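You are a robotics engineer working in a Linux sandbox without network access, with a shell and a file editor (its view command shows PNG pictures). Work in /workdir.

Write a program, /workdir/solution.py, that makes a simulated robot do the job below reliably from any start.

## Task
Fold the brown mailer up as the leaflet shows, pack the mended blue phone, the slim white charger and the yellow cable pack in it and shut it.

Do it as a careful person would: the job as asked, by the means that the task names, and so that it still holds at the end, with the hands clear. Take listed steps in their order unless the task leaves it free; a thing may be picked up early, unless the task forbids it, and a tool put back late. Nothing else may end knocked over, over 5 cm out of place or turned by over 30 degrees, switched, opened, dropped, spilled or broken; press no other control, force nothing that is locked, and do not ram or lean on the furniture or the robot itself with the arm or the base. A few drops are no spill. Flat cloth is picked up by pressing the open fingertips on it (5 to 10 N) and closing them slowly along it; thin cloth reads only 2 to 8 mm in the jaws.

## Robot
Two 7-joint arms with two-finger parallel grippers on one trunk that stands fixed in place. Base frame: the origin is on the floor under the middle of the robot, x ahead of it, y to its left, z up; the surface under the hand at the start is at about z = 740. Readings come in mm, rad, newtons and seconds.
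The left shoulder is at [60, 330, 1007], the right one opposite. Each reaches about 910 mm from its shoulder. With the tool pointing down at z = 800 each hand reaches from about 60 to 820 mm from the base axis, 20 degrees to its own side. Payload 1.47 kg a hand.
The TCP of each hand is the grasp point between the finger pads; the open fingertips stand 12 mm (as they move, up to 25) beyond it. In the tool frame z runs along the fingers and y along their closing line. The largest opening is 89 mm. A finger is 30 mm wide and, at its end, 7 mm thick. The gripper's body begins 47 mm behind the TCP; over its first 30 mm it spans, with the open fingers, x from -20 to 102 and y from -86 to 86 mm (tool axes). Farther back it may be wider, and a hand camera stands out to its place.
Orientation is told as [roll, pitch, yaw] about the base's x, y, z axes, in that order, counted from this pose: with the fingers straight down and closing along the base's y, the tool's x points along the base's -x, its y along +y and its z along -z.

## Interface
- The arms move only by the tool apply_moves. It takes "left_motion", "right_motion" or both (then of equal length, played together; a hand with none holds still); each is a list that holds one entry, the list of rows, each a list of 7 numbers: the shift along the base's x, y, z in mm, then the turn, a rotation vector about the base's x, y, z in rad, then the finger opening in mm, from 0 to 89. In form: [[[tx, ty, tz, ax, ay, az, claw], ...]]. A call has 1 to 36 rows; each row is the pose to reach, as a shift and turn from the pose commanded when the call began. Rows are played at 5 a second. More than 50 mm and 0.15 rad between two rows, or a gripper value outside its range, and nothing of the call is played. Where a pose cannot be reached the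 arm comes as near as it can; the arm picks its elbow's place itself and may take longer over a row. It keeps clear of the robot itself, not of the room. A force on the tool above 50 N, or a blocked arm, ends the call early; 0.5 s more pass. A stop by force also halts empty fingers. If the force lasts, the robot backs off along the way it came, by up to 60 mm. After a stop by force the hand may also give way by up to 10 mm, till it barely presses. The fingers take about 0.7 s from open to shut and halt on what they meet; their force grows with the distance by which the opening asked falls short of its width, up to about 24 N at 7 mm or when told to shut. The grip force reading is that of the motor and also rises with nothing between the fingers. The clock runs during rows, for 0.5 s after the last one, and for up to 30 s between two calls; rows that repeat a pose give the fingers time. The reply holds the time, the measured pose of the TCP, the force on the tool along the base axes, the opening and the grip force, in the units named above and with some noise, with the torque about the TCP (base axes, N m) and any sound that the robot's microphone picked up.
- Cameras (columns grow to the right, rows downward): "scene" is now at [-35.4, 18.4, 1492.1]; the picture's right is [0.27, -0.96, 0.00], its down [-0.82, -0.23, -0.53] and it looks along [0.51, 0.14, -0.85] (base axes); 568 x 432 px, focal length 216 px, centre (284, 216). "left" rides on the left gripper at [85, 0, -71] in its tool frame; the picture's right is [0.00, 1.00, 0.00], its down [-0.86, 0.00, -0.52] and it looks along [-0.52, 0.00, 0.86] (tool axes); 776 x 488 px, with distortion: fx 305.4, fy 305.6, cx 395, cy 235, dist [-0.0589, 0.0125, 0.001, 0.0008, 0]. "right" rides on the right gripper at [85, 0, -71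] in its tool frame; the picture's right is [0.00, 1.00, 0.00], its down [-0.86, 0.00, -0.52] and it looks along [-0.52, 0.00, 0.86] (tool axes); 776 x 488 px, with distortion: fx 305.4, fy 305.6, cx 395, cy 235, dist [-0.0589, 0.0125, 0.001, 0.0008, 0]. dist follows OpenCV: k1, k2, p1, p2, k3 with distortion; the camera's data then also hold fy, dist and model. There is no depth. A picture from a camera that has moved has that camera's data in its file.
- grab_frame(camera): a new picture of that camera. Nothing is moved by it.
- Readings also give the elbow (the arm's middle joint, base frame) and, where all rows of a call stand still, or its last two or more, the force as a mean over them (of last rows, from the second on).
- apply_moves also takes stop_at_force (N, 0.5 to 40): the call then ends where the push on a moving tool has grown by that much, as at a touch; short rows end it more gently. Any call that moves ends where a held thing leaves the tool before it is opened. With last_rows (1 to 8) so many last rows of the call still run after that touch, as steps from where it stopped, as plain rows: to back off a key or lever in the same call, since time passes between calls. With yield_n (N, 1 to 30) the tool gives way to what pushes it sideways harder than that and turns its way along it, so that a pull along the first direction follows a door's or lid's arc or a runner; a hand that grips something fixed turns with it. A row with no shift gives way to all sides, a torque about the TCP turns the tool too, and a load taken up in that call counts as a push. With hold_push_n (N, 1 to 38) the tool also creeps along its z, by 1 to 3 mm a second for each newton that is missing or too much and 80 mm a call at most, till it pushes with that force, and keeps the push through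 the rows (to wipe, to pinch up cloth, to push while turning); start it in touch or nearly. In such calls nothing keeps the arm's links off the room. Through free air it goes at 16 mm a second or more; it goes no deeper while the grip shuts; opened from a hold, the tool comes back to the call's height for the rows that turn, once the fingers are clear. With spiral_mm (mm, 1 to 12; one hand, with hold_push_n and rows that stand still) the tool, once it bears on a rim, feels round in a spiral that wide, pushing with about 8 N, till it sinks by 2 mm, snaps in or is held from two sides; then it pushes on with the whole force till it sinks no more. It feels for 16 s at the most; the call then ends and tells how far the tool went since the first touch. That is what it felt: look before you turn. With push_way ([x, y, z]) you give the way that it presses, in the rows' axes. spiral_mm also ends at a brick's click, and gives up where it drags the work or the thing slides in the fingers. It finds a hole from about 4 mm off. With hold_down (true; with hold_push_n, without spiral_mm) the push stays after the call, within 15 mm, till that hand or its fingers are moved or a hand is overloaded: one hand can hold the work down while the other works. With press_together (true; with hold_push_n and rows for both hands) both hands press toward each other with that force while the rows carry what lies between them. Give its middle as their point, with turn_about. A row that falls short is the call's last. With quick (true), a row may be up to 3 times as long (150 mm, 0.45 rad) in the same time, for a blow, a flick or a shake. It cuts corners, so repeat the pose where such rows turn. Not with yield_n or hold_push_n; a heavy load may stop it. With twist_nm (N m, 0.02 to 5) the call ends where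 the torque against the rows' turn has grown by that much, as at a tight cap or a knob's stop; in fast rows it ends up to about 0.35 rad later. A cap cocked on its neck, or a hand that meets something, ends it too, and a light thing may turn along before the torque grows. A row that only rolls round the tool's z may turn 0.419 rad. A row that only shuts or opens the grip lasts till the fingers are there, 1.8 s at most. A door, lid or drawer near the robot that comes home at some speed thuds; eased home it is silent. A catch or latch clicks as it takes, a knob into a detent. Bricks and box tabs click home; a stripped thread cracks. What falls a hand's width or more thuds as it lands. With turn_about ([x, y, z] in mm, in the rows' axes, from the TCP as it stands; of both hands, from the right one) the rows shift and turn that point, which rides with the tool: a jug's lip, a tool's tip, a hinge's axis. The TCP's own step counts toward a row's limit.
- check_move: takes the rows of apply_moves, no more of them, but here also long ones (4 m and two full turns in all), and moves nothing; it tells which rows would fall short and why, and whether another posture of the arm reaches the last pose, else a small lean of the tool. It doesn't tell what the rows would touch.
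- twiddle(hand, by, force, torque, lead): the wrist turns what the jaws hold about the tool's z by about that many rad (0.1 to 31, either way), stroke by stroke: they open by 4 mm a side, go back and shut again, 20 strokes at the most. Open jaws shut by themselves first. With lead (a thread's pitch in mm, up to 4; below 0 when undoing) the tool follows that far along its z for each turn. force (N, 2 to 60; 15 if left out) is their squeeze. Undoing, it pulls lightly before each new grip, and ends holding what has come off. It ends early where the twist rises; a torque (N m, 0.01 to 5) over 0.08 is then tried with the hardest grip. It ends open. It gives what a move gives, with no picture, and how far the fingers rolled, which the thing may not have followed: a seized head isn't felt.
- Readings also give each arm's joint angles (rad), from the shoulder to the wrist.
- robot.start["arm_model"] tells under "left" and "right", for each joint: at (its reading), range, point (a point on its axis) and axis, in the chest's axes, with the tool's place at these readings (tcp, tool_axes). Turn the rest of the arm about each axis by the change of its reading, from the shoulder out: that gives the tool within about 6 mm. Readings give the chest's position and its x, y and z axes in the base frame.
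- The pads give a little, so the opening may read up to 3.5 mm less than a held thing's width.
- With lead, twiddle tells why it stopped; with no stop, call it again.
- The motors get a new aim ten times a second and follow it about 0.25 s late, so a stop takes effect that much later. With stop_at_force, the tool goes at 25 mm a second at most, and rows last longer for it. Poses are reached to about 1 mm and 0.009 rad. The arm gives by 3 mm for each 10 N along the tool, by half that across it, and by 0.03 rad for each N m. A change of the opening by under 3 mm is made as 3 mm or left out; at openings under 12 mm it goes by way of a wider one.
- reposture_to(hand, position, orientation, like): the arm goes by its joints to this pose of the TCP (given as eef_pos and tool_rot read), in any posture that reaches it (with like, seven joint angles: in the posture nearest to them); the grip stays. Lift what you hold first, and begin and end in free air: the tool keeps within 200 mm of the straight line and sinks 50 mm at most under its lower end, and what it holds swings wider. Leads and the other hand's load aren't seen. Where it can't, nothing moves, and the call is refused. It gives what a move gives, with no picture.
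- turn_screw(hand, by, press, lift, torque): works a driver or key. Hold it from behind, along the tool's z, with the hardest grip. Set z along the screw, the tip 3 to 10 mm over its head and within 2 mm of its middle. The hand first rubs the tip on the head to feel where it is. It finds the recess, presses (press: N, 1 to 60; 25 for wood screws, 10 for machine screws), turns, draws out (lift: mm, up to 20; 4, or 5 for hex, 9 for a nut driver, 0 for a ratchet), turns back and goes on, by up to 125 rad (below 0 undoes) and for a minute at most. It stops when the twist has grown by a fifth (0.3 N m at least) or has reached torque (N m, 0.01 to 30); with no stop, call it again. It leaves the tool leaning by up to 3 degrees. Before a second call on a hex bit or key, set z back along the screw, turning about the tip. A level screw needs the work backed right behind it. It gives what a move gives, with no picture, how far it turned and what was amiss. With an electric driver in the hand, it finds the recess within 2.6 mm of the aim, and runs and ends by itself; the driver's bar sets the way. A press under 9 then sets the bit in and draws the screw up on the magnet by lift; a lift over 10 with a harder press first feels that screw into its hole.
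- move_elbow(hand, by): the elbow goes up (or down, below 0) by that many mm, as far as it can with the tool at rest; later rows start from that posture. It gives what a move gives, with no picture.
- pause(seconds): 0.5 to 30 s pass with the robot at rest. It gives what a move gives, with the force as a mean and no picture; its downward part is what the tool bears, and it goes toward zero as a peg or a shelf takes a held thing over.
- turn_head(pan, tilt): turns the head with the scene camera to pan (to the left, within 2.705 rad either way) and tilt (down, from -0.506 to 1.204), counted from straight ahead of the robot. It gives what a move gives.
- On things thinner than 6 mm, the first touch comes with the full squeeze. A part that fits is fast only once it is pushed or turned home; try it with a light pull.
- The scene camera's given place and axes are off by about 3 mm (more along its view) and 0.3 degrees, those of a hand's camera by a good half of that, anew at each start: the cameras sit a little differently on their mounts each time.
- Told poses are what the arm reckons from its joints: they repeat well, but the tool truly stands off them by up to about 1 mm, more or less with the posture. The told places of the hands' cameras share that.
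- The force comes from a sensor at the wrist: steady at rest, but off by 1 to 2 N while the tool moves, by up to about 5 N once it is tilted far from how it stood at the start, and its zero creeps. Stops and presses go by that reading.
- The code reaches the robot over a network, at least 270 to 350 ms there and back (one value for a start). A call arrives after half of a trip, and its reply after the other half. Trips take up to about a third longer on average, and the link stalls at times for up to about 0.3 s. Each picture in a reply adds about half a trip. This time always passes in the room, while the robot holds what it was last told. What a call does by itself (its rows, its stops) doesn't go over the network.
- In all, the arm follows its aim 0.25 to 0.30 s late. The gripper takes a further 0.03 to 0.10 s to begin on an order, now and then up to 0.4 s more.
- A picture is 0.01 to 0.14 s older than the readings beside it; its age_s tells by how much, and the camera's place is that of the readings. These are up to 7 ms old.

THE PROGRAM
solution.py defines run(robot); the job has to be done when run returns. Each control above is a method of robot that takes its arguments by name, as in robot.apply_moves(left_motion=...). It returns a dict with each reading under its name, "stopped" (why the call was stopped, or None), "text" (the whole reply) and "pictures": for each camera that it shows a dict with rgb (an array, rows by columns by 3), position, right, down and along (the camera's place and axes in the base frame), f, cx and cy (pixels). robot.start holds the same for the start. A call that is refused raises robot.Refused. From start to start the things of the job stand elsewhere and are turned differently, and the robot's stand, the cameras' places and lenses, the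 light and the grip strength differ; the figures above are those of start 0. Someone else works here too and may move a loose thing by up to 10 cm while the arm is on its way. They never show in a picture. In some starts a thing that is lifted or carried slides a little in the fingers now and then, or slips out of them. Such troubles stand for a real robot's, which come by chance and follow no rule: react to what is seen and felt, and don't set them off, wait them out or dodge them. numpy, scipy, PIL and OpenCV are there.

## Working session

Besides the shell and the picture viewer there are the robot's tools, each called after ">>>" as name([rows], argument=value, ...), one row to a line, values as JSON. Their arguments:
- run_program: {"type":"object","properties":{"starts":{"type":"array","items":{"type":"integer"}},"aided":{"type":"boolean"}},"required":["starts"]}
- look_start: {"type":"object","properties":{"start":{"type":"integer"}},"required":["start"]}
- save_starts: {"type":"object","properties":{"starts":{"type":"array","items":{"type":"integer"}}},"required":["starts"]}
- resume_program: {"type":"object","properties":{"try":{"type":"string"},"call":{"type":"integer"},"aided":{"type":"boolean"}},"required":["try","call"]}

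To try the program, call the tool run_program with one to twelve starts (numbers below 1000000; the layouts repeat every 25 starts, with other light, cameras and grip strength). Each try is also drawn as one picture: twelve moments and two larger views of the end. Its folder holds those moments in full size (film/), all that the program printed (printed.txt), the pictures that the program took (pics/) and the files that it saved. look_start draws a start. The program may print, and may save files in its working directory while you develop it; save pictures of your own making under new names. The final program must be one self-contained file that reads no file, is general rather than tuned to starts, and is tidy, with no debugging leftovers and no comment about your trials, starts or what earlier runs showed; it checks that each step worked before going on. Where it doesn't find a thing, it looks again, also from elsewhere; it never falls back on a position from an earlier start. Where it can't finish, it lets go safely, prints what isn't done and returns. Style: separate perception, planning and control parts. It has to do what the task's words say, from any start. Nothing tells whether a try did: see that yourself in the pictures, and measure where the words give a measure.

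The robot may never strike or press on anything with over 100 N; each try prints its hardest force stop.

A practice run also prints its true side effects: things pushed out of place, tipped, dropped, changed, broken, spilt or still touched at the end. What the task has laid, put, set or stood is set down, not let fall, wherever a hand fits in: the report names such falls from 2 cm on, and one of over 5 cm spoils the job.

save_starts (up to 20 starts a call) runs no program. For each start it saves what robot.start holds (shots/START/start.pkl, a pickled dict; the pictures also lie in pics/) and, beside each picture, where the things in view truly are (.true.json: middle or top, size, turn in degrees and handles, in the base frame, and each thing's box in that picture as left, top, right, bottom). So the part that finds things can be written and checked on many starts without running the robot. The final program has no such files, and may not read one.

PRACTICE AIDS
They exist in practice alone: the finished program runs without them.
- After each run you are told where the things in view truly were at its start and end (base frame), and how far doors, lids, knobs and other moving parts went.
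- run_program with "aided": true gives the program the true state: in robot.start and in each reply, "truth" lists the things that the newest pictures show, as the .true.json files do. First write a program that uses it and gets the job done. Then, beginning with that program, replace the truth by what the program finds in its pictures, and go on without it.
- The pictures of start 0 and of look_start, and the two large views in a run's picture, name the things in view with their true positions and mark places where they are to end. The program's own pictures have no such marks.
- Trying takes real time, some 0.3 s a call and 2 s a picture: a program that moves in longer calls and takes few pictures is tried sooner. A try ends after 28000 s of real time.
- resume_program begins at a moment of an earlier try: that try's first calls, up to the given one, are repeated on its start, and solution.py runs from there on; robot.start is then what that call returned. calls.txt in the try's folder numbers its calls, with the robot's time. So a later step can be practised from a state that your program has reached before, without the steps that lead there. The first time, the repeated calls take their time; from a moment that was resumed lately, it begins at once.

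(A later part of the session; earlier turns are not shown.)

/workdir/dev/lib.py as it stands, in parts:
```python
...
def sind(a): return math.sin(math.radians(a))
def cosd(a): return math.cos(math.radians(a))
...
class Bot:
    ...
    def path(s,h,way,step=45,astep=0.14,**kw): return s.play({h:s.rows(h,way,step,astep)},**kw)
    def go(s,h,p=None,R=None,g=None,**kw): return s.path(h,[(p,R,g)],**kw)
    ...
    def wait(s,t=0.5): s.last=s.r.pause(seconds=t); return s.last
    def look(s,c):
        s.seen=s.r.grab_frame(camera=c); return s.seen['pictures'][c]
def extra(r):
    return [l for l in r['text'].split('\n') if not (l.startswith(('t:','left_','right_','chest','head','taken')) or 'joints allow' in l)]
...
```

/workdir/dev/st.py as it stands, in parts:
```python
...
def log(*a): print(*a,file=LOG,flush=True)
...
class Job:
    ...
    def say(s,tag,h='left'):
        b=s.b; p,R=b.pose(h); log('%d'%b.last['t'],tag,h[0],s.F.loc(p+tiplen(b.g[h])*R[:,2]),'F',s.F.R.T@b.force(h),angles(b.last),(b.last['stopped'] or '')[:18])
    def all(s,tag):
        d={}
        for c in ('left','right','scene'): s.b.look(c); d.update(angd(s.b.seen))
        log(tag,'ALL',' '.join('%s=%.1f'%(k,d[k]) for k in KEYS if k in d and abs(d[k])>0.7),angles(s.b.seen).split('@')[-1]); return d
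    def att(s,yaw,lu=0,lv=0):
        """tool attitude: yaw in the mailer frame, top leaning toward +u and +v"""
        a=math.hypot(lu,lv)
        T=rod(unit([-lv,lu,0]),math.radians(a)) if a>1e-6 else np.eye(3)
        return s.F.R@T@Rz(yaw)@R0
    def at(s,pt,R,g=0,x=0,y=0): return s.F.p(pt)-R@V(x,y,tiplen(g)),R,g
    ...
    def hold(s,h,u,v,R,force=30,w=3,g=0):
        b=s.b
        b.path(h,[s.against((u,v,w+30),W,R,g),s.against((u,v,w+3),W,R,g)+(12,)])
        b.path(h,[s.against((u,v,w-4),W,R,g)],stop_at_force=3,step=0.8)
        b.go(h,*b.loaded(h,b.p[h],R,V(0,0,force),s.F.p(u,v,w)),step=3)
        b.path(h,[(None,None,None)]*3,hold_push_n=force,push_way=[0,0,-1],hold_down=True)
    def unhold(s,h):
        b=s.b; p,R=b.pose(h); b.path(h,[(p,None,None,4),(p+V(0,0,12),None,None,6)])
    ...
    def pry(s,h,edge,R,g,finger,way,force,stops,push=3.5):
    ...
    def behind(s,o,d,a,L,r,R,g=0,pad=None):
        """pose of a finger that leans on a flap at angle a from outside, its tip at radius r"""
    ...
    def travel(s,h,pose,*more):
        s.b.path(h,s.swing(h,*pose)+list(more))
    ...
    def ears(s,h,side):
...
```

>>> run_program(starts=[0,21], aided=true)

```text
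start 0: the program ran to its end; ended at 232 s after 79 calls; force stops 0; side effects: mailer is still touched; picture: runs/036_start0/film.png
truly, at the start (base frame, mm): brown mailer middle [423.0, 274.0, 741.0], turned -108.0 degrees; mended blue phone middle [585.0, -119.0, 754.0], turned 172.0 degrees; brown mailer inside top [427.0, 273.0, 743.0], turned -108.0 degrees; slim white charger middle [491.0, -106.0, 754.0], turned 172.0 degrees; yellow cable pack middle [406.0, -95.0, 754.0], turned 82.0 degrees; small job board middle [486.0, -106.0, 759.0], turned 82.0 degrees; brown mailer back wall middle [513.0, 246.0, 741.0], turned to -0.0 degrees (shut 90.0, open 0.0); brown mailer lid middle [601.0, 218.0, 741.0], turned to -0.0 degrees (shut 90.0, open 0.0); brown mailer right back ear middle [474.0, 125.0, 741.0], turned to 0.0 degrees (shut 90.0, open 0.0); brown mailer left back ear middle [550.0, 368.0, 741.0], turned to 0.0 degrees (shut 90.0, open 0.0); brown mailer right outer wall middle [383.0, 144.0, 741.0], turned to 0.0 degrees (shut 90.0, open 0.0); brown mailer left outer wall middle [464.0, 404.0, 741.0], turned to 0.0 degrees (shut 90.0, open 0.0); brown mailer front wall middle [334.0, 302.0, 741.0], turned to 0.0 degrees (shut 90.0, open 0.0); brown mailer right inner wall middle [361.0, 77.0, 741.0], turned to 0.0 degrees (shut 90.0, open 0.0); brown mailer right lid wing middle [567.0, 107.0, 741.0], turned to 0.0 degrees (shut 90.0, open 0.0); brown mailer left lid wing middle [637.0, 329.0, 741.0], turned to 0.0 degrees (shut 90.0, open 0.0)
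truly, at the end (base frame, mm): brown mailer middle [472.0, 291.0, 741.0], turned -79.0 degrees; mended blue phone middle [585.0, -119.0, 754.0], turned 172.0 degrees; brown mailer inside top [476.0, 291.0, 743.0], turned -79.0 degrees; slim white charger middle [491.0, -106.0, 754.0], turned 172.0 degrees; yellow cable pack middle [406.0, -95.0, 754.0], turned 82.0 degrees; brown mailer left inner wall middle [432.0, 494.0, 742.0], turned to -0.0 degrees (shut 90.0, open 0.0); brown mailer back wall middle [538.0, 304.0, 774.0], turned to 78.9 degrees (shut 90.0, open 0.0); brown mailer left wall top middle [439.0, 459.0, 742.0], turned to -0.0 degrees (shut 90.0, open 0.0); brown mailer front wall middle [403.0, 277.0, 773.0], turned to 74.5 degrees (shut 90.0, open 0.0); brown mailer left outer wall middle [446.0, 424.0, 742.0], turned to 0.0 degrees (shut 90.0, open 0.0); brown mailer left back ear middle [492.0, 398.0, 777.0], turned to 86.9 degrees (shut 90.0, open 0.0); brown mailer left front ear middle [410.0, 380.0, 779.0], turned to 90.6 degrees (shut 90.0, open 0.0); brown mailer lid middle [555.0, 307.0, 864.0], turned to 0.9 degrees (shut 90.0, open 0.0); brown mailer right outer wall middle [498.0, 157.0, 742.0], turned to 0.1 degrees (shut 90.0, open 0.0); brown mailer right back ear middle [568.0, 180.0, 771.0], turned to -12.4 degrees (shut 90.0, open 0.0); brown mailer left lid wing middle [532.0, 421.0, 865.0], turned to 1.1 degrees (shut 90.0, open 0.0)
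truly, parts that move: brown mailer back wall turns from 90 (shut) to 0 (open) degrees: -0 at the start, -0 to 147.9 on the way, 78.9 at the end; brown mailer lid turns from 90 (shut) to 0 (open) degrees: -0 at the start, -1.9 to 13.9 on the way, 0.9 at the end; brown mailer right back ear turns from 90 (shut) to 0 (open) degrees: 0 at the start, -27.8 to 0 on the way, -12.4 at the end; brown mailer left back ear turns from 90 (shut) to 0 (open) degrees: 0 at the start, -27.8 to 149.5 on the way, 86.9 at the end; brown mailer right outer wall turns from 90 (shut) to 0 (open) degrees: 0 at the start, -0.1 to 0.1 on the way, 0.1 at the end; brown mailer left outer wall turns from 90 (shut) to 0 (open) degrees: 0 at the start, 0 to 0.2 on the way, 0 at the end; brown mailer front wall turns from 90 (shut) to 0 (open) degrees: 0 at the start, 0 to 135.7 on the way, 74.5 at the end; brown mailer right inner wall turns from 90 (shut) to 0 (open) degrees: 0 at the start, 0 to 0.8 on the way, 0.7 at the end

start 21: the program ran to its end; ended at 228 s after 78 calls; force stops 0; side effects: mailer is still touched; picture: runs/036_start21/film.png
truly, at the start (base frame, mm): brown mailer middle [343.0, 337.0, 741.0], turned -115.0 degrees; mended blue phone middle [295.0, -60.0, 754.0], turned 0.0 degrees; brown mailer inside top [347.0, 335.0, 743.0], turned -115.0 degrees; slim white charger middle [390.0, -60.0, 754.0], turned 0.0 degrees; yellow cable pack middle [475.0, -60.0, 754.0], turned -90.0 degrees; small job board middle [395.0, -60.0, 759.0], turned -90.0 degrees; brown mailer right lid wing middle [463.0, 152.0, 741.0], turned to 0.0 degrees (shut 90.0, open 0.0); brown mailer right back ear middle [373.0, 182.0, 741.0], turned to 0.0 degrees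 (shut 90.0, open 0.0); brown mailer left outer wall middle [401.0, 460.0, 741.0], turned to 0.0 degrees (shut 90.0, open 0.0); brown mailer left wall top middle [417.0, 492.0, 741.0], turned to 0.0 degrees (shut 90.0, open 0.0); brown mailer left back ear middle [482.0, 413.0, 741.0], turned to 0.0 degrees (shut 90.0, open 0.0); brown mailer tuck flap middle [592.0, 219.0, 741.0], turned to -0.0 degrees (shut 90.0, open 0.0); brown mailer lid middle [512.0, 257.0, 741.0], turned to -0.0 degrees (shut 90.0, open 0.0); brown mailer left inner wall middle [432.0, 524.0, 741.0], turned to 0.0 degrees (shut 90.0, open 0.0); brown mailer right inner wall middle [255.0, 150.0, 741.0], turned to 0.0 degrees (shut 90.0, open 0.0); brown mailer right wall top middle [270.0, 182.0, 741.0], turned to 0.0 degrees (shut 90.0, open 0.0)
truly, at the end (base frame, mm): brown mailer middle [474.0, 289.0, 741.0], turned -79.0 degrees; mended blue phone middle [295.0, -60.0, 754.0], turned 0.0 degrees; brown mailer inside top [478.0, 290.0, 743.0], turned -79.0 degrees; slim white charger middle [390.0, -60.0, 754.0], turned 0.0 degrees; yellow cable pack middle [475.0, -60.0, 754.0], turned -90.0 degrees; brown mailer left inner wall middle [433.0, 492.0, 742.0], turned to -0.0 degrees (shut 90.0, open 0.0); brown mailer back wall middle [540.0, 303.0, 774.0], turned to 79.4 degrees (shut 90.0, open 0.0); brown mailer left wall top middle [440.0, 458.0, 742.0], turned to -0.0 degrees (shut 90.0, open 0.0); brown mailer front wall middle [406.0, 275.0, 773.0], turned to 75.0 degrees (shut 90.0, open 0.0); brown mailer left outer wall middle [447.0, 422.0, 742.0], turned to 0.0 degrees (shut 90.0, open 0.0); brown mailer left back ear middle [493.0, 397.0, 777.0], turned to 86.8 degrees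 (shut 90.0, open 0.0); brown mailer left front ear middle [412.0, 379.0, 779.0], turned to 89.4 degrees (shut 90.0, open 0.0); brown mailer lid middle [556.0, 306.0, 864.0], turned to 0.8 degrees (shut 90.0, open 0.0); brown mailer right outer wall middle [501.0, 156.0, 742.0], turned to 0.1 degrees (shut 90.0, open 0.0); brown mailer right back ear middle [571.0, 179.0, 771.0], turned to -12.3 degrees (shut 90.0, open 0.0); brown mailer left lid wing middle [533.0, 420.0, 865.0], turned to 1.1 degrees (shut 90.0, open 0.0)
truly, parts that move: brown mailer right lid wing turns from 90 (shut) to 0 (open) degrees: 0 at the start, 0 to 0 on the way, 0 at the end; brown mailer right back ear turns from 90 (shut) to 0 (open) degrees: 0 at the start, -27.8 to 0 on the way, -12.3 at the end; brown mailer left outer wall turns from 90 (shut) to 0 (open) degrees: 0 at the start, 0 to 0.1 on the way, 0 at the end; brown mailer left wall top turns from 90 (shut) to 0 (open) degrees: 0 at the start, 0 to 0 on the way, -0 at the end; brown mailer left back ear turns from 90 (shut) to 0 (open) degrees: 0 at the start, -27.8 to 149.7 on the way, 86.8 at the end; brown mailer tuck flap turns from 90 (shut) to 0 (open) degrees: -0 at the start, -1 to 1.3 on the way, 1.2 at the end; brown mailer lid turns from 90 (shut) to 0 (open) degrees: -0 at the start, -1.9 to 13.6 on the way, 0.8 at the end; brown mailer left inner wall turns from 90 (shut) to 0 (open) degrees: 0 at the start, 0 to 0 on the way, -0 at the end
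```

```bash
cd /workdir; find runs/036_start0 -name log.txt | xargs cut -c1-150 | tail -n +14;  find runs/036_start21 -name log.txt | xargs cut -c1-150 | tail -n +14 | grep -v -e follow -e edge -e free -e table
```

```text
64 rest l [120.8 159.2 189.1] F [-0.2 -0.4  0. ] bw=50.1 lid=0.8 llw=1.4 @423,275,741 y-17 t0 
77 hold r [  -0.1 -199.5    2.9] F [ 0.8  1.1 28.6] lid=0.8 llw=1.4 @423,275,742 y-17 t0 
79 behind l [203.5 120.8  95.9] F [-0.5 -0.4  0.8] bw=50.0 lid=0.8 llw=1.4 @423,275,742 y-17 t0 
84 128 l [-22.3 119.9 119.2] F [ 0.5 -0.6  0.7] lid=5.4 llw=3.1 @423,275,742 y-17 t0 
89 137 l [ 32.6 -30.6  37.5] F [ 2.3 -1.7  1.8] bw=134.1 riw=0.8 @423,275,741 y-17 t0 
93 press l [ 27.5 -30.1  28.7] F [ 1.8 -0.9 15.2] bw=144.4 lbe=-16.9 rbe=-16.9 riw=0.8 @423,275,741 y-17 t0 
102 held l [ 26.  -30.1  26.5] F [ 1.2 -1.  11.5] bw=147.9 lbe=-27.8 rbe=-27.8 riw=0.8 @423,275,741 y-17 t0 
109 back wall l [108.5 200.6 170.2] F [-0.4 -0.1  0. ] lbe=-12.6 rbe=-12.6 riw=0.8 lid=1.5 llw=1.2 @423,275,742 y-17 t0 
116 grip l [ 72.   -0.6 214.8] F [-0.3 -0.6 -0.3] bw=86.2 lbe=-12.6 rbe=-12.6 lid=1.0 llw=1.2 @422,276,742 y-18 t0 
120 carried l [ 71.9  -0.3 214.8] F [-0.6 -0.1 -0.1] bw=83.7 lbe=-12.6 rbe=-12.6 lid=1.0 llw=1.2 tf=1.7 @471,290,742 y12 t0 
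124 squared l [-51.1  38.2 264.7] F [-0.2  0.6 -0.5] bw=84.0 lbe=-12.6 lid=1.0 llw=1.2 tf=1.4 @471,290,741 y12 t0 
137 hold r [11.9  0.1  3.2] F [ 0.8 -0.1 29.9] bw=83.9 lbe=-12.6 rbe=-12.6 lid=1.0 @471,290,741 y12 t0 
141 table l [-104.3   65.2    2.6] F [-0.6  0.4  0.2] bw=83.9 lbe=-12.5 rbe=-12.5 lid=1.0 @471,290,741 y12 t0 stopped in row 6 (
145 edge l [-94.3  65.4   1.4] F [-8.8 -0.7  4.9] bw=83.9 lbe=-12.5 rbe=-12.5 lid=1.0 @471,290,741 y12 t0 
147 follow 15 l [-92.4  66.   16. ] F [-8.7 -0.8 -2. ] fw=12.8 bw=83.9 lbe=-12.5 rbe=-12.5 lid=1.0 @471,291,741 y12 t0 
150 follow 30 l [-85.7  66.3  31.5] F [-9.4  0.6 -0.1] fw=27.3 bw=83.9 lbe=-12.5 rbe=-12.5 lid=1.0 @472,291,741 y11 t0 
152 follow 45 l [-75.   66.1  46. ] F [-10.1   0.8   3.4] fw=43.2 bw=83.9 lbe=-12.5 rbe=-12.5 lid=1.0 @472,291,741 y11 t0 
153 free l [-95.3  65.4  55.7] F [-0.6  0.4  0.3] fw=16.9 bw=83.9 lbe=-12.5 rbe=-12.5 lid=1.0 @472,291,741 y11 t0 
158 edge l [-90.5  65.    7.9] F [-6.4  0.3  1.2] fw=16.5 bw=83.9 lbe=-12.5 rbe=-12.5 lid=1.0 @472,291,741 y11 t0 
160 follow 35 l [-81.6  64.9  27.5] F [-5.6  0.1  0.5] fw=35.5 bw=83.9 lbe=-12.5 rbe=-12.5 lid=1.0 @472,291,741 y11 t0 
163 follow 54 l [-67.   64.9  42.8] F [-5.6 -0.1 -0.4] fw=54.4 bw=83.9 lbe=-12.5 rbe=-12.5 lid=0.9 @472,291,741 y11 t0 
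166 110 l [-16.4  65.5  53.1] F [-3.7  0.8  2. ] fw=105.2 bw=83.9 lbe=-12.5 rbe=-12.5 lid=0.9 llw=1.1 @472,291,741 y11 t0 
170 rest l [-135.6   75.5   69.7] F [-0.6  0.6 -0.1] fw=52.2 bw=83.9 lbe=-12.5 rbe=-12.5 lid=0.9 @472,291,741 y11 t0 
176 137 l [-32.   75.3  37.6] F [-3.4  0.2  2. ] fw=132.9 bw=83.9 lbe=-12.5 rbe=-12.5 lid=0.9 llw=1.1 @472,291,741 y11 t0 
180 press l [-29.9  75.6  36. ] F [-8.2  0.  10.3] fw=135.4 bw=83.9 lfe=-2.1 rfe=-2.1 lbe=-12.5 rbe=-12.5 lid=0.9 llw=1.1 @472,291,741 y11 t0 
189 held l [-29.5  75.6  35.7] F [-7.4  0.1  9.8] fw=135.7 bw=83.9 lfe=-2.6 rfe=-2.6 lbe=-12.5 rbe=-12.5 lid=0.9 llw=1.1 @472,291,741 y11 t0 
194 front wall l [-101.3  130.3  110.1] F [-0.4  0.4  0.1] fw=80.5 bw=83.9 lfe=-1.2 rfe=-1.2 lbe=-12.5 rbe=-12.5 lid=0.9 @472,291,741 y11 t0 
walls ALL fw=80.5 bw=83.9 lfe=-1.2 rfe=-1.2 lbe=-12.5 rbe=-12.5 lid=0.9 llw=1.1 472,291,741 y11 t0
207 ear l [-31.3  67.6  18.9] F [-0.   1.3  0.5] fw=74.7 bw=83.9 lfe=155.6 rfe=-1.2 lbe=-12.5 rbe=-12.5 lid=0.9 @472,291,741 y11 t0 
212 held l [-31.2  67.7  18.8] F [-0.1  1.5  0.3] fw=74.7 bw=83.9 lfe=155.6 rfe=-1.2 lbe=-12.5 rbe=-12.5 lid=0.9 @472,291,741 y11 t0 
214 ear in l [-16.5 189.5  38.9] F [-0.6  1.2 -0.5] fw=74.5 bw=83.9 lfe=90.6 rfe=-1.2 lbe=-12.5 rbe=-12.5 lid=0.9 @472,291,741 y11 t0 
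222 ear l [30.4 67.7 19.2] F [-1.3  2.  -0.1] fw=74.5 bw=78.9 lfe=90.6 lbe=149.5 rbe=-12.5 lid=0.9 llw=1.1 @472,291,741 y11 t0 
227 held l [30.2 67.7 19.2] F [-1.2  1.9  0.2] fw=74.5 bw=78.9 lfe=90.6 lbe=149.4 rbe=-12.5 lid=0.9 llw=1.1 @472,291,741 y11 t0 
229 ear in l [ 15.1 189.6  38.7] F [-0.8  1.1 -0.1] fw=74.5 bw=78.9 lfe=90.6 lbe=86.9 rbe=-12.5 lid=0.9 llw=1.1 @472,291,741 y11 t0 
ears ALL fw=74.5 bw=78.9 lfe=90.6 lbe=86.9 rbe=-12.5 lid=0.9 llw=1.1 472,291,741 y11 t0
57 rest l [119.7 160.7 190.4] F [-0.2  0.1  0. ] bw=50.7 lid=0.8 llw=1.4 @343,338,741 y-25 t0 
71 hold r [  -0.2 -199.3    3.2] F [-0.3  0.2 30.4] bw=50.1 llw=1.4 @343,337,742 y-25 t0 
72 behind l [204.3 121.3  96.5] F [-0.3  0.3  0.2] bw=50.1 riw=0.8 llw=1.4 @343,337,742 y-25 t0 
77 128 l [-22.9 119.1 119.5] F [0.7 0.1 0.4] rwt=-0.9 riw=1.0 lid=5.3 llw=3.0 @343,337,742 y-25 t0 
82 137 l [ 31.8 -30.7  37.8] F [ 1.5 -0.5  3.5] bw=134.3 rwt=-1.0 riw=1.1 @343,337,741 y-25 t0 
86 press l [ 27.  -29.8  29.1] F [ 2.6 -1.1 15.5] bw=144.4 lbe=-17.0 rbe=-17.0 rwt=-1.0 riw=1.1 @343,337,741 y-25 t0 
95 held l [ 25.6 -29.9  26.7] F [ 2.2  0.1 11. ] bw=147.9 lbe=-27.8 rbe=-27.8 rwt=-1.0 riw=1.1 llw=1.3 @342,337,741 y-25 t0 
102 back wall l [110.1 200.8 170.7] F [-0.3  0.1  0.3] bw=87.2 lbe=-12.5 rbe=-12.5 rwt=-0.9 riw=1.2 lid=1.5 llw=1.2 @342,337,742 y-25 t0 
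109 grip l [ 71.8   0.6 214.9] F [-0.2  0.2  0.1] bw=86.3 lbe=-12.5 rbe=-12.5 rwt=-0.9 riw=0.9 lid=1.1 llw=1.2 tf=-1.0 @342,337,742 y-25 t0 
113 carried l [ 72.7   0.  215.1] F [-0.2  0.5  0.2] bw=83.8 lbe=-12.4 rbe=-12.4 lid=1.0 llw=1.2 tf=1.3 @473,289,742 y12 t0 
117 squared l [-53.3  39.7 265.1] F [-0.4  0.4 -0.1] bw=84.2 lbe=-12.4 rbe=-12.4 lid=0.9 llw=1.2 tf=1.3 @473,289,741 y12 t0 
132 hold r [12.4  0.   3.5] F [-0.3 -0.  30. ] bw=84.1 lbe=-12.4 rbe=-12.4 rwt=-0.8 lid=0.9 llw=1.2 @473,289,741 y12 t0 
161 110 l [-16.9  64.7  53.1] F [-3.3  0.7  2.2] fw=105.2 bw=84.1 lbe=-12.4 rbe=-12.4 lid=0.9 llw=1.2 @474,289,741 y12 t0 
165 rest l [-134.9   75.    69.1] F [-0.2 -0.1 -0.3] fw=52.0 bw=84.1 lbe=-12.4 rbe=-12.4 rwt=-0.8 lid=0.9 llw=1.2 @474,289,741 y12 t0 
172 137 l [-32.6  74.7  37.1] F [-3.5 -0.7  1.6] fw=133.4 bw=84.1 lbe=-12.4 rbe=-12.4 lid=0.9 llw=1.2 @474,289,741 y12 t0 
176 press l [-30.7  74.6  35.9] F [-10.2   0.3  11.8] fw=135.3 bw=84.1 lfe=-1.9 lbe=-12.4 rbe=-12.4 lid=0.9 llw=1.1 @474,289,741 y12 t0 
184 held l [-30.1  74.7  35.4] F [-8.2  0.3 10. ] fw=135.8 bw=84.0 lfe=-2.7 lbe=-12.4 rbe=-12.4 lid=0.9 llw=1.1 @474,289,741 y11 t0 
190 front wall l [-101.   130.3  108.7] F [-0.3  0.3  0.2] fw=80.5 bw=83.9 lfe=-1.2 lbe=-12.4 rbe=-12.4 rwt=-0.8 lid=0.9 @474,289,741 y11 t0 
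walls ALL fw=80.5 bw=83.9 lfe=-1.2 rfe=-1.2 lbe=-12.4 rbe=-12.4 rwt=-0.8 riw=0.8 lid=0.9 llw=1.1 tf=1.2 474,289,741 y11 t0
203 ear l [-31.   67.9  19.8] F [ 0.3  1.  -0.2] fw=75.1 bw=83.9 lfe=154.2 rfe=-1.2 lbe=-12.4 rbe=-12.4 lid=0.9 @474,289,741 y11 t0 
208 held l [-30.8  68.   19.8] F [0.5 0.3 0.1] fw=75.1 bw=83.9 lfe=153.7 rfe=-1.2 lbe=-12.4 rbe=-12.4 lid=0.9 @474,289,741 y11 t0 
210 ear in l [-16.2 189.9  39.7] F [-0.3  0.1  0. ] fw=75.0 bw=83.9 lfe=89.5 rfe=-1.2 lbe=-12.4 rbe=-12.4 lid=0.9 @474,289,741 y11 t0 
218 ear l [30.6 67.8 19.7] F [-0.9  0.6 -0.1] fw=75.0 bw=79.5 lfe=89.5 lbe=149.7 rbe=-12.3 lid=0.9 llw=1.1 @474,289,741 y11 t0 
223 held l [30.5 68.1 19.5] F [-1.   0.2 -0.1] fw=75.0 bw=79.4 lfe=89.4 lbe=149.4 rbe=-12.3 lid=0.8 llw=1.1 @474,289,741 y11 t0 
225 ear in l [ 15.6 189.8  39.8] F [-0.4  0.2 -0.2] fw=75.0 bw=79.4 lfe=89.4 lbe=86.8 rbe=-12.3 lid=0.8 llw=1.1 @474,289,741 y11 t0 
ears ALL fw=75.0 bw=79.4 lfe=89.4 lbe=86.8 rbe=-12.3 lid=0.8 llw=1.1 474,289,741 y11 t0
```

```bash
cd /workdir; for r in 026 027 028 029; do echo == $r; grep -c . runs/${r}_start0/printed.txt; grep -m3 -E "row=|low=" runs/${r}_start0/printed.txt | cut -c1-170; done; f=$(grep -l -E "rwt=[1-9][0-9]" runs/0[0-2]*/printed.txt); echo $f; l=$(echo $f | awk '{print $NF}'); grep -E "rwt|row=" $l | cut -c1-170 | head -16; sed -n '/^def run/,$p' $(dirname $l)/solution.py | cut -c1-220 | head -40; tail -4 runs/036_start0/calls.txt
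```

```text
== 026
26
30 tip [-119.7   29.6   29.9] F [-12.6   1.8  -0.4] fw=13.4 bw=4.8 low=1.0 row=0.9 @424,274,746 y-17 t5 
== 027
18
== 028
11
== 029
13
runs/018_start0/printed.txt
3 tip [   0.  -238.1    6.7] F [-0.3 -7.2  0.1] M -24 row=2.3 @424,274,741 y-18 t0 
6 tip [   0.2 -237.4   13.8] F [-0.8 -7.8  0.9] M 25 row=2.4 rwt=3.6 riw=3.4 @424,274,741 y-18 t0 
9 tip [   0.3 -236.1   21.5] F [ 0.5 -5.1  0.9] M 18 row=2.6 rwt=6.8 riw=6.5 @424,274,741 y-17 t0 
12 tip [   0.2 -233.8   27.6] F [-0.5 -6.5  1.2] M -14 row=2.4 rwt=9.7 riw=9.6 @424,274,741 y-17 t0 
15 tip [   0.5 -230.7   34.8] F [ 0.4 -4.4  1. ] M -18 row=2.2 rwt=13.3 riw=13.1 @424,274,741 y-17 t0 
18 tip [   0.3 -228.    40.9] F [-0.2 -4.8  1.5] M -1 row=2.9 rwt=15.7 riw=15.0 @424,274,741 y-17 t0 
21 tip [   0.4 -223.    46.7] F [ 0.5 -3.6  1.6] M 28 row=1.8 rwt=23.6 riw=15.3 @424,274,741 y-17 t0 
24 tip [   0.4 -217.5   52.4] F [ 0.8 -3.3  1.8] M 38 row=1.3 rwt=30.2 riw=16.0 @424,274,741 y-17 t0 
27 tip [   0.4 -212.1   57.1] F [ 0.8 -1.9  1.8] M 88 row=1.4 rwt=35.2 riw=16.5 @424,274,741 y-17 t0 
30 tip [  -0.3 -205.9   59.7] F [0.7 1.3 0.2] M 94 rwt=11.6 riw=1.7 @424,274,741 y-17 t0 
free tip [  -0.  -265.7   60.4] F [0.8 1.4 0.2] M 116 rwt=11.6 riw=1.7 @424,273,741 y-18 t0 
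5s tip [  -0.1 -265.8   60.3] F [1.  1.5 0. ] M 86 rwt=11.6 riw=1.7 @424,273,741 y-18 t0 
25s tip [  -0.1 -265.8   60.3] F [0.8 1.5 0.1] M 105 rwt=11.6 riw=1.7 @424,273,741 y-18 t0 
def run(robot):
    b=Bot(robot); F=Frame(423.3,274.2,-17.5)
    P,H='right','left'
    def tcp(p,R,g=0): return F.p(p)-tiplen(g)*R[:,2]
    def tip(h=P):
        p,R=b.pose(h); return F.loc(p+tiplen(b.g[h])*R[:,2]+15*R[:,0])
    def rep(tag,h=P):
        t=tip(h); f=F.R.T@b.force(h); M=-((t[1]+103.2)*f[2]-(t[2]-1.5)*f[1])
        print(tag,'tip',t,'F',f,'M %.0f'%M,angles(b.last),(b.last['stopped'] or '')[:60])
    RL=F.R@Rx(-25)@R0
    b.go(H,tcp([0,60,60],RL),RL,0)
    b.go(H,tcp([0,60,5],RL),stop_at_force=4)
    b.path(H,[(None,None,None)]*8,hold_push_n=20,hold_down=True); rep('hold',H)
    RR=F.R@Rz(-90)@R0
    b.go(P,tcp([0,-260,120],RR),RR,0); b.look('scene')
    b.go(P,tcp([0,-260,10],RR)); 
    b.go(P,tcp([0,-260,-3],RR),stop_at_force=2,step=2); rep('table')
    z0=F.loc(b.pose(P)[0]+tiplen(0)*RR[:,2])[2]
    def at(th,N,lift=0.5,r=134.3):
        R=F.R@Rx(0.6*th)@Rz(-90)@R0
        E=V(0,-103.2-r*cosd(th)-1.5*sind(th),z0+1.5+r*sind(th)-1.5*cosd(th))
        c=tcp(E,R)-15*R[:,0]
        return (*b.loaded(P,c,R,F.R@V(0,-N*cosd(th)-lift*sind(th),N*sind(th)-lift*cosd(th)),F.p(E)),0)
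    b.path(P,[(tcp([0,-255,z0-0.5],RR),None,None),at(0,6,-1)],step=1); rep('edge')
    r=134.3
    for th in range(3,70,3):
        b.path(P,[at(th,7,r=r)],step=4); rep(th)
        f=F.R.T@b.force(P); N=-f[1]*cosd(th)+f[2]*sind(th)
        r-=min(3,(7-N)*0.6)+th*0.03
        if th>3 and angd(b.last)['row']<1: break
    b.go(P,b.p[P]+F.R@V(0,-60,0),step=5); rep('free'); b.wait(5); rep('5s'); b.wait(20); rep('25s')
76 229.9 s apply_moves
77 230.2 s grab_frame
78 230.7 s grab_frame
79 231.2 s grab_frame
```

```bash
cd /workdir; cat >> dev/st.py <<'E'
    def floor_hold(s,h,side):
        """side: the side on which the holder stands"""
        b=s.b; R=s.att(270 if side>0 else 90,0,10*side)
        s.travel(h,s.at((-30,side*210,150),R),s.at((-2,side*60,110),R)); s.hold(h,-2,side*42,R); s.say('hold',h)
    def side_pry(s,h,side):
        b=s.b; d=Vv*side; g=60; R=s.att(0,0,4*side); y=-side*np.sign((s.F.R.T@R)[1,1])*-g/2
        def edge(a): return d*(171.5+66*cosd(a)+1.5*sind(a))+W*(1.5+66*sind(a)-1.5*cosd(a))
        s.travel(h,s.at((0,side*215,70),R,g))
        s.pry(h,edge,R,g,(0,y),lambda a:-d*cosd(a)-W*sind(a),lambda a:7,(0,18,36,54),push=2.5)
    def side_roll(s,h,side):
        b=s.b; d=Vv*side
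        def under(a,k,lean,r=48):
            return s.behind(d*(103.2+65*cosd(a)+3.4*cosd(a+k/2))+W*(65*sind(a)+3.4*sind(a+k/2))-U*4,d,a+k,66,r,s.att(0,0,lean*side))
        R=s.att(0,0,30*side)
        b.path(h,[s.at((-4,side*262,50),R),s.at((-4,side*256,7),R),s.at((-4,side*240,7),R)+(8,)]); s.say('under',h)
        for seq in (((2,24),(10,28)),((20,28),(30,28),(40,28)),((50,28),(60,28),(70,28)),((80,28),(90,30))):
            b.path(h,[under(a,k,30-max(0,a-50)*0.4) for a,k in seq],step=8); s.say(seq[-1],h)
        def grip(yp,yo,w,lean=0):
            R=s.att(0,0,lean*side); g=yo-yp
            return s.at((-4,side*yp,w),R,g,0,-side*np.sign((s.F.R.T@R)[1,1])*g/2)
        for seq in (((80,110,101,8),(67,115,85,4)),((62,112,68),),((58,109,54),),((66,106,38),),((81,105.5,28),),((92,105,24),),((99.7,99.7,22),)):
            b.path(h,[grip(*q) for q in seq]+[(None,None,None)],step=5); s.say(seq[-1],h); log(extra(b.last),b.last[h+'_finger_gap'])
        b.wait(2); s.say('pinched',h)
        b.path(h,[grip(85,115,22),(None,None,None),(None,None,None),grip(85,115,100)]); s.say('rolled',h)
E
cat > dev/x.py <<'E'
def run(robot):
    s=Job(robot); b=s.b; b.g={'left':0,'right':0}
    s.unhold('right'); b.go('right',*s.at((0,-100,120),b.R['right'])); b.go('right',*s.at((-60,-200,120),b.R['right']))
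    s.floor_hold('left',1); s.ears('right',-1); s.all('ears')
    s.side_pry('right',-1); b.look('right'); s.side_roll('right',-1); s.all('right side')
E
./mk
```

```text
(no output)
```

>>> resume_program(try="036_start0", call=76, aided=true)

```text
start 0: the program ran to its end; ended at 332 s after 46 calls; force stops 0; side effects: mailer is still touched; picture: runs/037_start0/film.png
truly, at the start (base frame, mm): brown mailer middle [423.0, 274.0, 741.0], turned -108.0 degrees; mended blue phone middle [585.0, -119.0, 754.0], turned 172.0 degrees; brown mailer inside top [427.0, 273.0, 743.0], turned -108.0 degrees; slim white charger middle [491.0, -106.0, 754.0], turned 172.0 degrees; yellow cable pack middle [406.0, -95.0, 754.0], turned 82.0 degrees; small job board middle [486.0, -106.0, 759.0], turned 82.0 degrees; brown mailer back wall middle [513.0, 246.0, 741.0], turned to -0.0 degrees (shut 90.0, open 0.0); brown mailer lid middle [601.0, 218.0, 741.0], turned to -0.0 degrees (shut 90.0, open 0.0); brown mailer right back ear middle [474.0, 125.0, 741.0], turned to 0.0 degrees (shut 90.0, open 0.0); brown mailer left back ear middle [550.0, 368.0, 741.0], turned to 0.0 degrees (shut 90.0, open 0.0); brown mailer right outer wall middle [383.0, 144.0, 741.0], turned to 0.0 degrees (shut 90.0, open 0.0); brown mailer left outer wall middle [464.0, 404.0, 741.0], turned to 0.0 degrees (shut 90.0, open 0.0); brown mailer front wall middle [334.0, 302.0, 741.0], turned to 0.0 degrees (shut 90.0, open 0.0); brown mailer right inner wall middle [361.0, 77.0, 741.0], turned to 0.0 degrees (shut 90.0, open 0.0); brown mailer right lid wing middle [567.0, 107.0, 741.0], turned to 0.0 degrees (shut 90.0, open 0.0); brown mailer left lid wing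 middle [637.0, 329.0, 741.0], turned to 0.0 degrees (shut 90.0, open 0.0)
truly, at the end (base frame, mm): brown mailer middle [470.0, 283.0, 741.0], turned -78.0 degrees; mended blue phone middle [585.0, -119.0, 754.0], turned 172.0 degrees; brown mailer inside top [474.0, 284.0, 743.0], turned -78.0 degrees; slim white charger middle [491.0, -106.0, 754.0], turned 172.0 degrees; yellow cable pack middle [406.0, -95.0, 754.0], turned 82.0 degrees; brown mailer left back ear middle [487.0, 390.0, 777.0], turned to 86.7 degrees (shut 90.0, open 0.0); brown mailer left front ear middle [407.0, 371.0, 779.0], turned to 90.3 degrees (shut 90.0, open 0.0); brown mailer back wall middle [535.0, 297.0, 774.0], turned to 80.7 degrees (shut 90.0, open 0.0); brown mailer left outer wall middle [441.0, 416.0, 742.0], turned to 0.1 degrees (shut 90.0, open 0.0); brown mailer right lid wing middle [574.0, 187.0, 866.0], turned to 0.8 degrees (shut 90.0, open 0.0); brown mailer front wall middle [402.0, 268.0, 773.0], turned to 75.5 degrees (shut 90.0, open 0.0); brown mailer right front ear middle [450.0, 167.0, 778.0], turned to 69.9 degrees (shut 90.0, open 0.0); brown mailer right back ear middle [529.0, 196.0, 777.0], turned to 93.9 degrees (shut 90.0, open 0.0); brown mailer left wall top middle [433.0, 451.0, 742.0], turned to -0.0 degrees (shut 90.0, open 0.0); brown mailer lid middle [549.0, 300.0, 865.0], turned to 0.5 degrees (shut 90.0, open 0.0); brown mailer right outer wall middle [499.0, 150.0, 742.0], turned to 0.0 degrees (shut 90.0, open 0.0)
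truly, parts that move: brown mailer back wall turns from 90 (shut) to 0 (open) degrees: -0 at the start, -0 to 147.9 on the way, 80.7 at the end; brown mailer lid turns from 90 (shut) to 0 (open) degrees: -0 at the start, -1.9 to 13.9 on the way, 0.5 at the end; brown mailer right back ear turns from 90 (shut) to 0 (open) degrees: 0 at the start, -27.8 to 161.8 on the way, 93.9 at the end; brown mailer left back ear turns from 90 (shut) to 0 (open) degrees: 0 at the start, -27.8 to 149.5 on the way, 86.7 at the end; brown mailer right outer wall turns from 90 (shut) to 0 (open) degrees: 0 at the start, -0.1 to 0.1 on the way, 0 at the end; brown mailer left outer wall turns from 90 (shut) to 0 (open) degrees: 0 at the start, 0 to 0.2 on the way, 0.1 at the end; brown mailer front wall turns from 90 (shut) to 0 (open) degrees: 0 at the start, 0 to 135.7 on the way, 75.5 at the end; brown mailer right inner wall turns from 90 (shut) to 0 (open) degrees: 0 at the start, 0 to 0.8 on the way, 0.4 at the end
```

```bash
cd /workdir; cat > lg <<'E'
#!/bin/bash
# lg run [from] : show log
cd /workdir; f=$(find runs/$1* -name log.txt | head -1); cut -c1-${3:-170} $f | tail -n +${2:-1}
E
chmod +x lg; ./lg 037
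```

```text
246 hold l [-1.4 42.4  4.7] F [-2.2 -0.9 27.9] fw=74.5 bw=78.7 lfe=90.4 rfe=-1.2 lbe=86.8 llw=1.1 @467,281,741 y11 t0 
256 ear r [-30.4 -67.7  19.4] F [2.8 0.6 1. ] fw=76.8 bw=78.7 lfe=90.4 rfe=150.2 lbe=86.8 rbe=-12.4 @468,281,741 y11 t0 
261 held r [-30.8 -67.9  19.7] F [2.8 0.8 0.3] fw=75.8 bw=78.7 lfe=90.4 rfe=149.9 lbe=86.7 rbe=-12.4 @468,281,741 y11 t0 
264 ear in r [ -16.3 -189.3   39.4] F [2.4 0.8 0.6] fw=75.7 bw=78.7 lfe=90.4 rfe=87.2 lbe=86.7 rbe=-12.4 @468,281,741 y11 t0 
271 ear r [ 32.6 -71.8  17.7] F [ 2.  -4.8 -1.2] fw=75.7 bw=79.6 lfe=90.4 rfe=87.2 lbe=86.7 rbe=161.8 @469,283,741 y12 t0 
276 held r [ 32.2 -70.9  17.9] F [ 2.2 -4.5 -1.8] fw=75.7 bw=80.5 lfe=90.4 rfe=87.2 lbe=86.7 rbe=160.6 @470,283,741 y12 t0 
279 ear in r [  15.7 -189.5   39.9] F [2.5 0.8 0.2] fw=75.7 bw=82.0 lfe=90.4 rfe=87.2 lbe=86.7 rbe=93.9 @470,283,741 y12 t0 
ears ALL fw=75.7 bw=82.0 lfe=90.4 rfe=87.2 lbe=86.7 rbe=93.9 470,283,741 y12 t0
287 table r [  -0.1 -215.9    2. ] F [0.  0.1 0.3] fw=75.7 bw=82.0 lfe=90.4 rfe=87.2 lbe=86.7 rbe=93.9 @470,283,741 y12 t0 stopped in row 8 (
291 edge r [   0.7 -199.5    4.1] F [-0.1 -2.   3.4] fw=75.7 bw=82.0 lfe=90.4 rfe=87.2 lbe=86.7 rbe=93.9 @470,283,741 y12 t0 
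293 follow 18 r [   0.1 -174.8   19.3] F [0.3 0.1 0. ] fw=75.7 bw=82.0 lfe=90.4 rfe=87.2 lbe=86.7 rbe=93.9 @470,283,741 y12 t0 
296 follow 36 r [  -0.  -145.6   27.5] F [ 0.1 -0.3  0.1] fw=75.7 bw=82.0 lfe=90.4 rfe=91.1 lbe=86.7 rbe=96.6 rlw=0.8 @470,283,741 y12 t0 
298 follow 54 r [  -0.4 -115.5   26.5] F [-0.  -0.2  0. ] fw=75.7 bw=80.6 lfe=90.4 rfe=88.2 lbe=86.7 rbe=121.8 rlw=0.8 @470,283,741 y12 t0 
300 free r [  -0.1 -140.5   34.3] F [-0.1  0.2 -0.1] fw=75.7 bw=80.3 lfe=90.4 rfe=85.5 lbe=86.7 rbe=95.9 rlw=0.8 @470,283,741 y12 t0 
303 under r [  -4.2 -241.2    6.3] F [1.5 0.4 0.6] fw=75.5 bw=80.3 lfe=90.4 lbe=86.7 llw=1.0 @470,283,741 y12 t0 
305 (10, 28) r [  -4.3 -230.    38.6] F [1.5 0.6 0.4] fw=75.5 bw=80.3 lfe=90.4 rfe=69.9 lbe=86.7 @470,283,741 y12 t0 
307 (40, 28) r [  -4.3 -186.5   86.2] F [1.4 0.3 0.3] fw=75.5 bw=80.3 lfe=90.4 rfe=69.9 lbe=86.7 rlw=0.8 @470,283,741 y12 t0 
310 (70, 28) r [  -3.7 -129.9  110.3] F [1.2 0.2 0.3] fw=75.5 bw=80.3 lfe=90.4 rfe=69.9 lbe=86.7 rbe=93.9 rlw=0.8 @470,283,741 y12 t0 
312 (90, 30) r [ -5.2 -87.2 110. ] F [0.9 0.  0.1] fw=75.5 bw=80.3 lfe=90.4 rfe=69.9 lbe=86.7 rbe=93.9 llw=1.0 rlw=0.8 @470,283,741 y12 t0 
315 (67, 115, 85, 4) r [ -4.8 -90.7  83.5] F [-0.1 -0.1  0. ] fw=75.5 bw=80.3 lfe=90.4 rfe=69.9 lbe=86.7 rbe=93.9 rlw=0.8 @470,283,741 y12 t0 
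[] 47.9
316 (62, 112, 68) r [ -5.4 -87.5  68.1] F [-0.2 -0.1 -0.1] fw=75.5 bw=80.3 lfe=90.4 rfe=69.9 lbe=86.7 rbe=93.9 rlw=0.8 @470,283,741 y12 t0 
[] 51.2
318 (58, 109, 54) r [ -5.  -84.4  53.8] F [-0.2  0.  -0.1] fw=75.5 bw=80.3 lfe=90.4 rfe=69.9 lbe=86.7 rbe=93.9 rlw=0.8 @470,283,741 y12 t0 
[] 51.2
320 (66, 106, 38) r [ -4.7 -86.9  38.6] F [ 0.   0.  -0.1] fw=75.5 bw=80.3 lfe=90.4 rfe=69.9 lbe=86.7 rbe=93.9 rlw=0.8 @470,283,741 y12 t0 
[] 39.6
321 (81, 105.5, 28) r [ -5.3 -94.4  27.8] F [-0.1  0.   0. ] fw=75.5 bw=80.3 lfe=90.4 rfe=69.9 lbe=86.7 rbe=93.9 rlw=0.8 @470,283,741 y12 t0 
[] 24.5
323 (92, 105, 24) r [ -5.  -99.3  24.1] F [-0.4  0.1 -0.1] fw=75.5 bw=80.3 lfe=90.4 rfe=69.9 lbe=86.7 rbe=94.0 rlw=0.8 @470,283,741 y12 t0 
[] 12.4
324 (99.7, 99.7, 22) r [ -5.5 -99.5  23.5] F [-2.  -0.2  2.8] fw=75.5 bw=80.7 lfe=90.3 rfe=69.9 lbe=86.7 rbe=97.6 rlw=0.8 @470,283,741 y12 t0 
[] 3.2
327 pinched r [ -5.5 -99.7  23.5] F [-2.2 -0.4  2.9] fw=75.5 bw=80.7 lfe=90.3 rfe=69.9 lbe=86.7 rbe=97.4 rlw=0.8 @470,283,741 y12 t0 
329 rolled r [  -5.3 -101.3   99.2] F [ 0.1 -0.1 -0.5] fw=75.5 bw=80.7 lfe=90.3 rfe=69.9 lbe=86.7 rbe=93.9 rlw=0.8 @470,283,741 y12 t0 
right side ALL fw=75.5 bw=80.7 lfe=90.3 rfe=69.9 lbe=86.7 rbe=93.9 rlw=0.8 470,283,741 y12 t0
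```

```bash
cd /workdir; ls; ls dev; wc -l dev/*.py; cat mk; cat lg; nproc; free -g
```

```text
__pycache__
dev
lg
mk
pics
runs
shots
solution.py
start0
base.py
e1.py
kin.py
lay.py
lib.py
mont.py
rect.py
st.py
tops.py
x.py
   23 dev/base.py
   19 dev/e1.py
   37 dev/kin.py
   13 dev/lay.py
  143 dev/lib.py
   15 dev/mont.py
   15 dev/rect.py
  176 dev/st.py
   15 dev/tops.py
    5 dev/x.py
  461 total
#!/bin/bash
cd /workdir; cat dev/lib.py dev/st.py ${1:-dev/x.py} > solution.py; python3 -m py_compile solution.py
#!/bin/bash
# lg run [from] : show log
cd /workdir; f=$(find runs/$1* -name log.txt | head -1); cut -c1-${3:-170} $f | tail -n +${2:-1}
2
               total        used        free      shared  buff/cache   available
Mem:               3           0           3           0           0           3
Swap:              0           0           0
```

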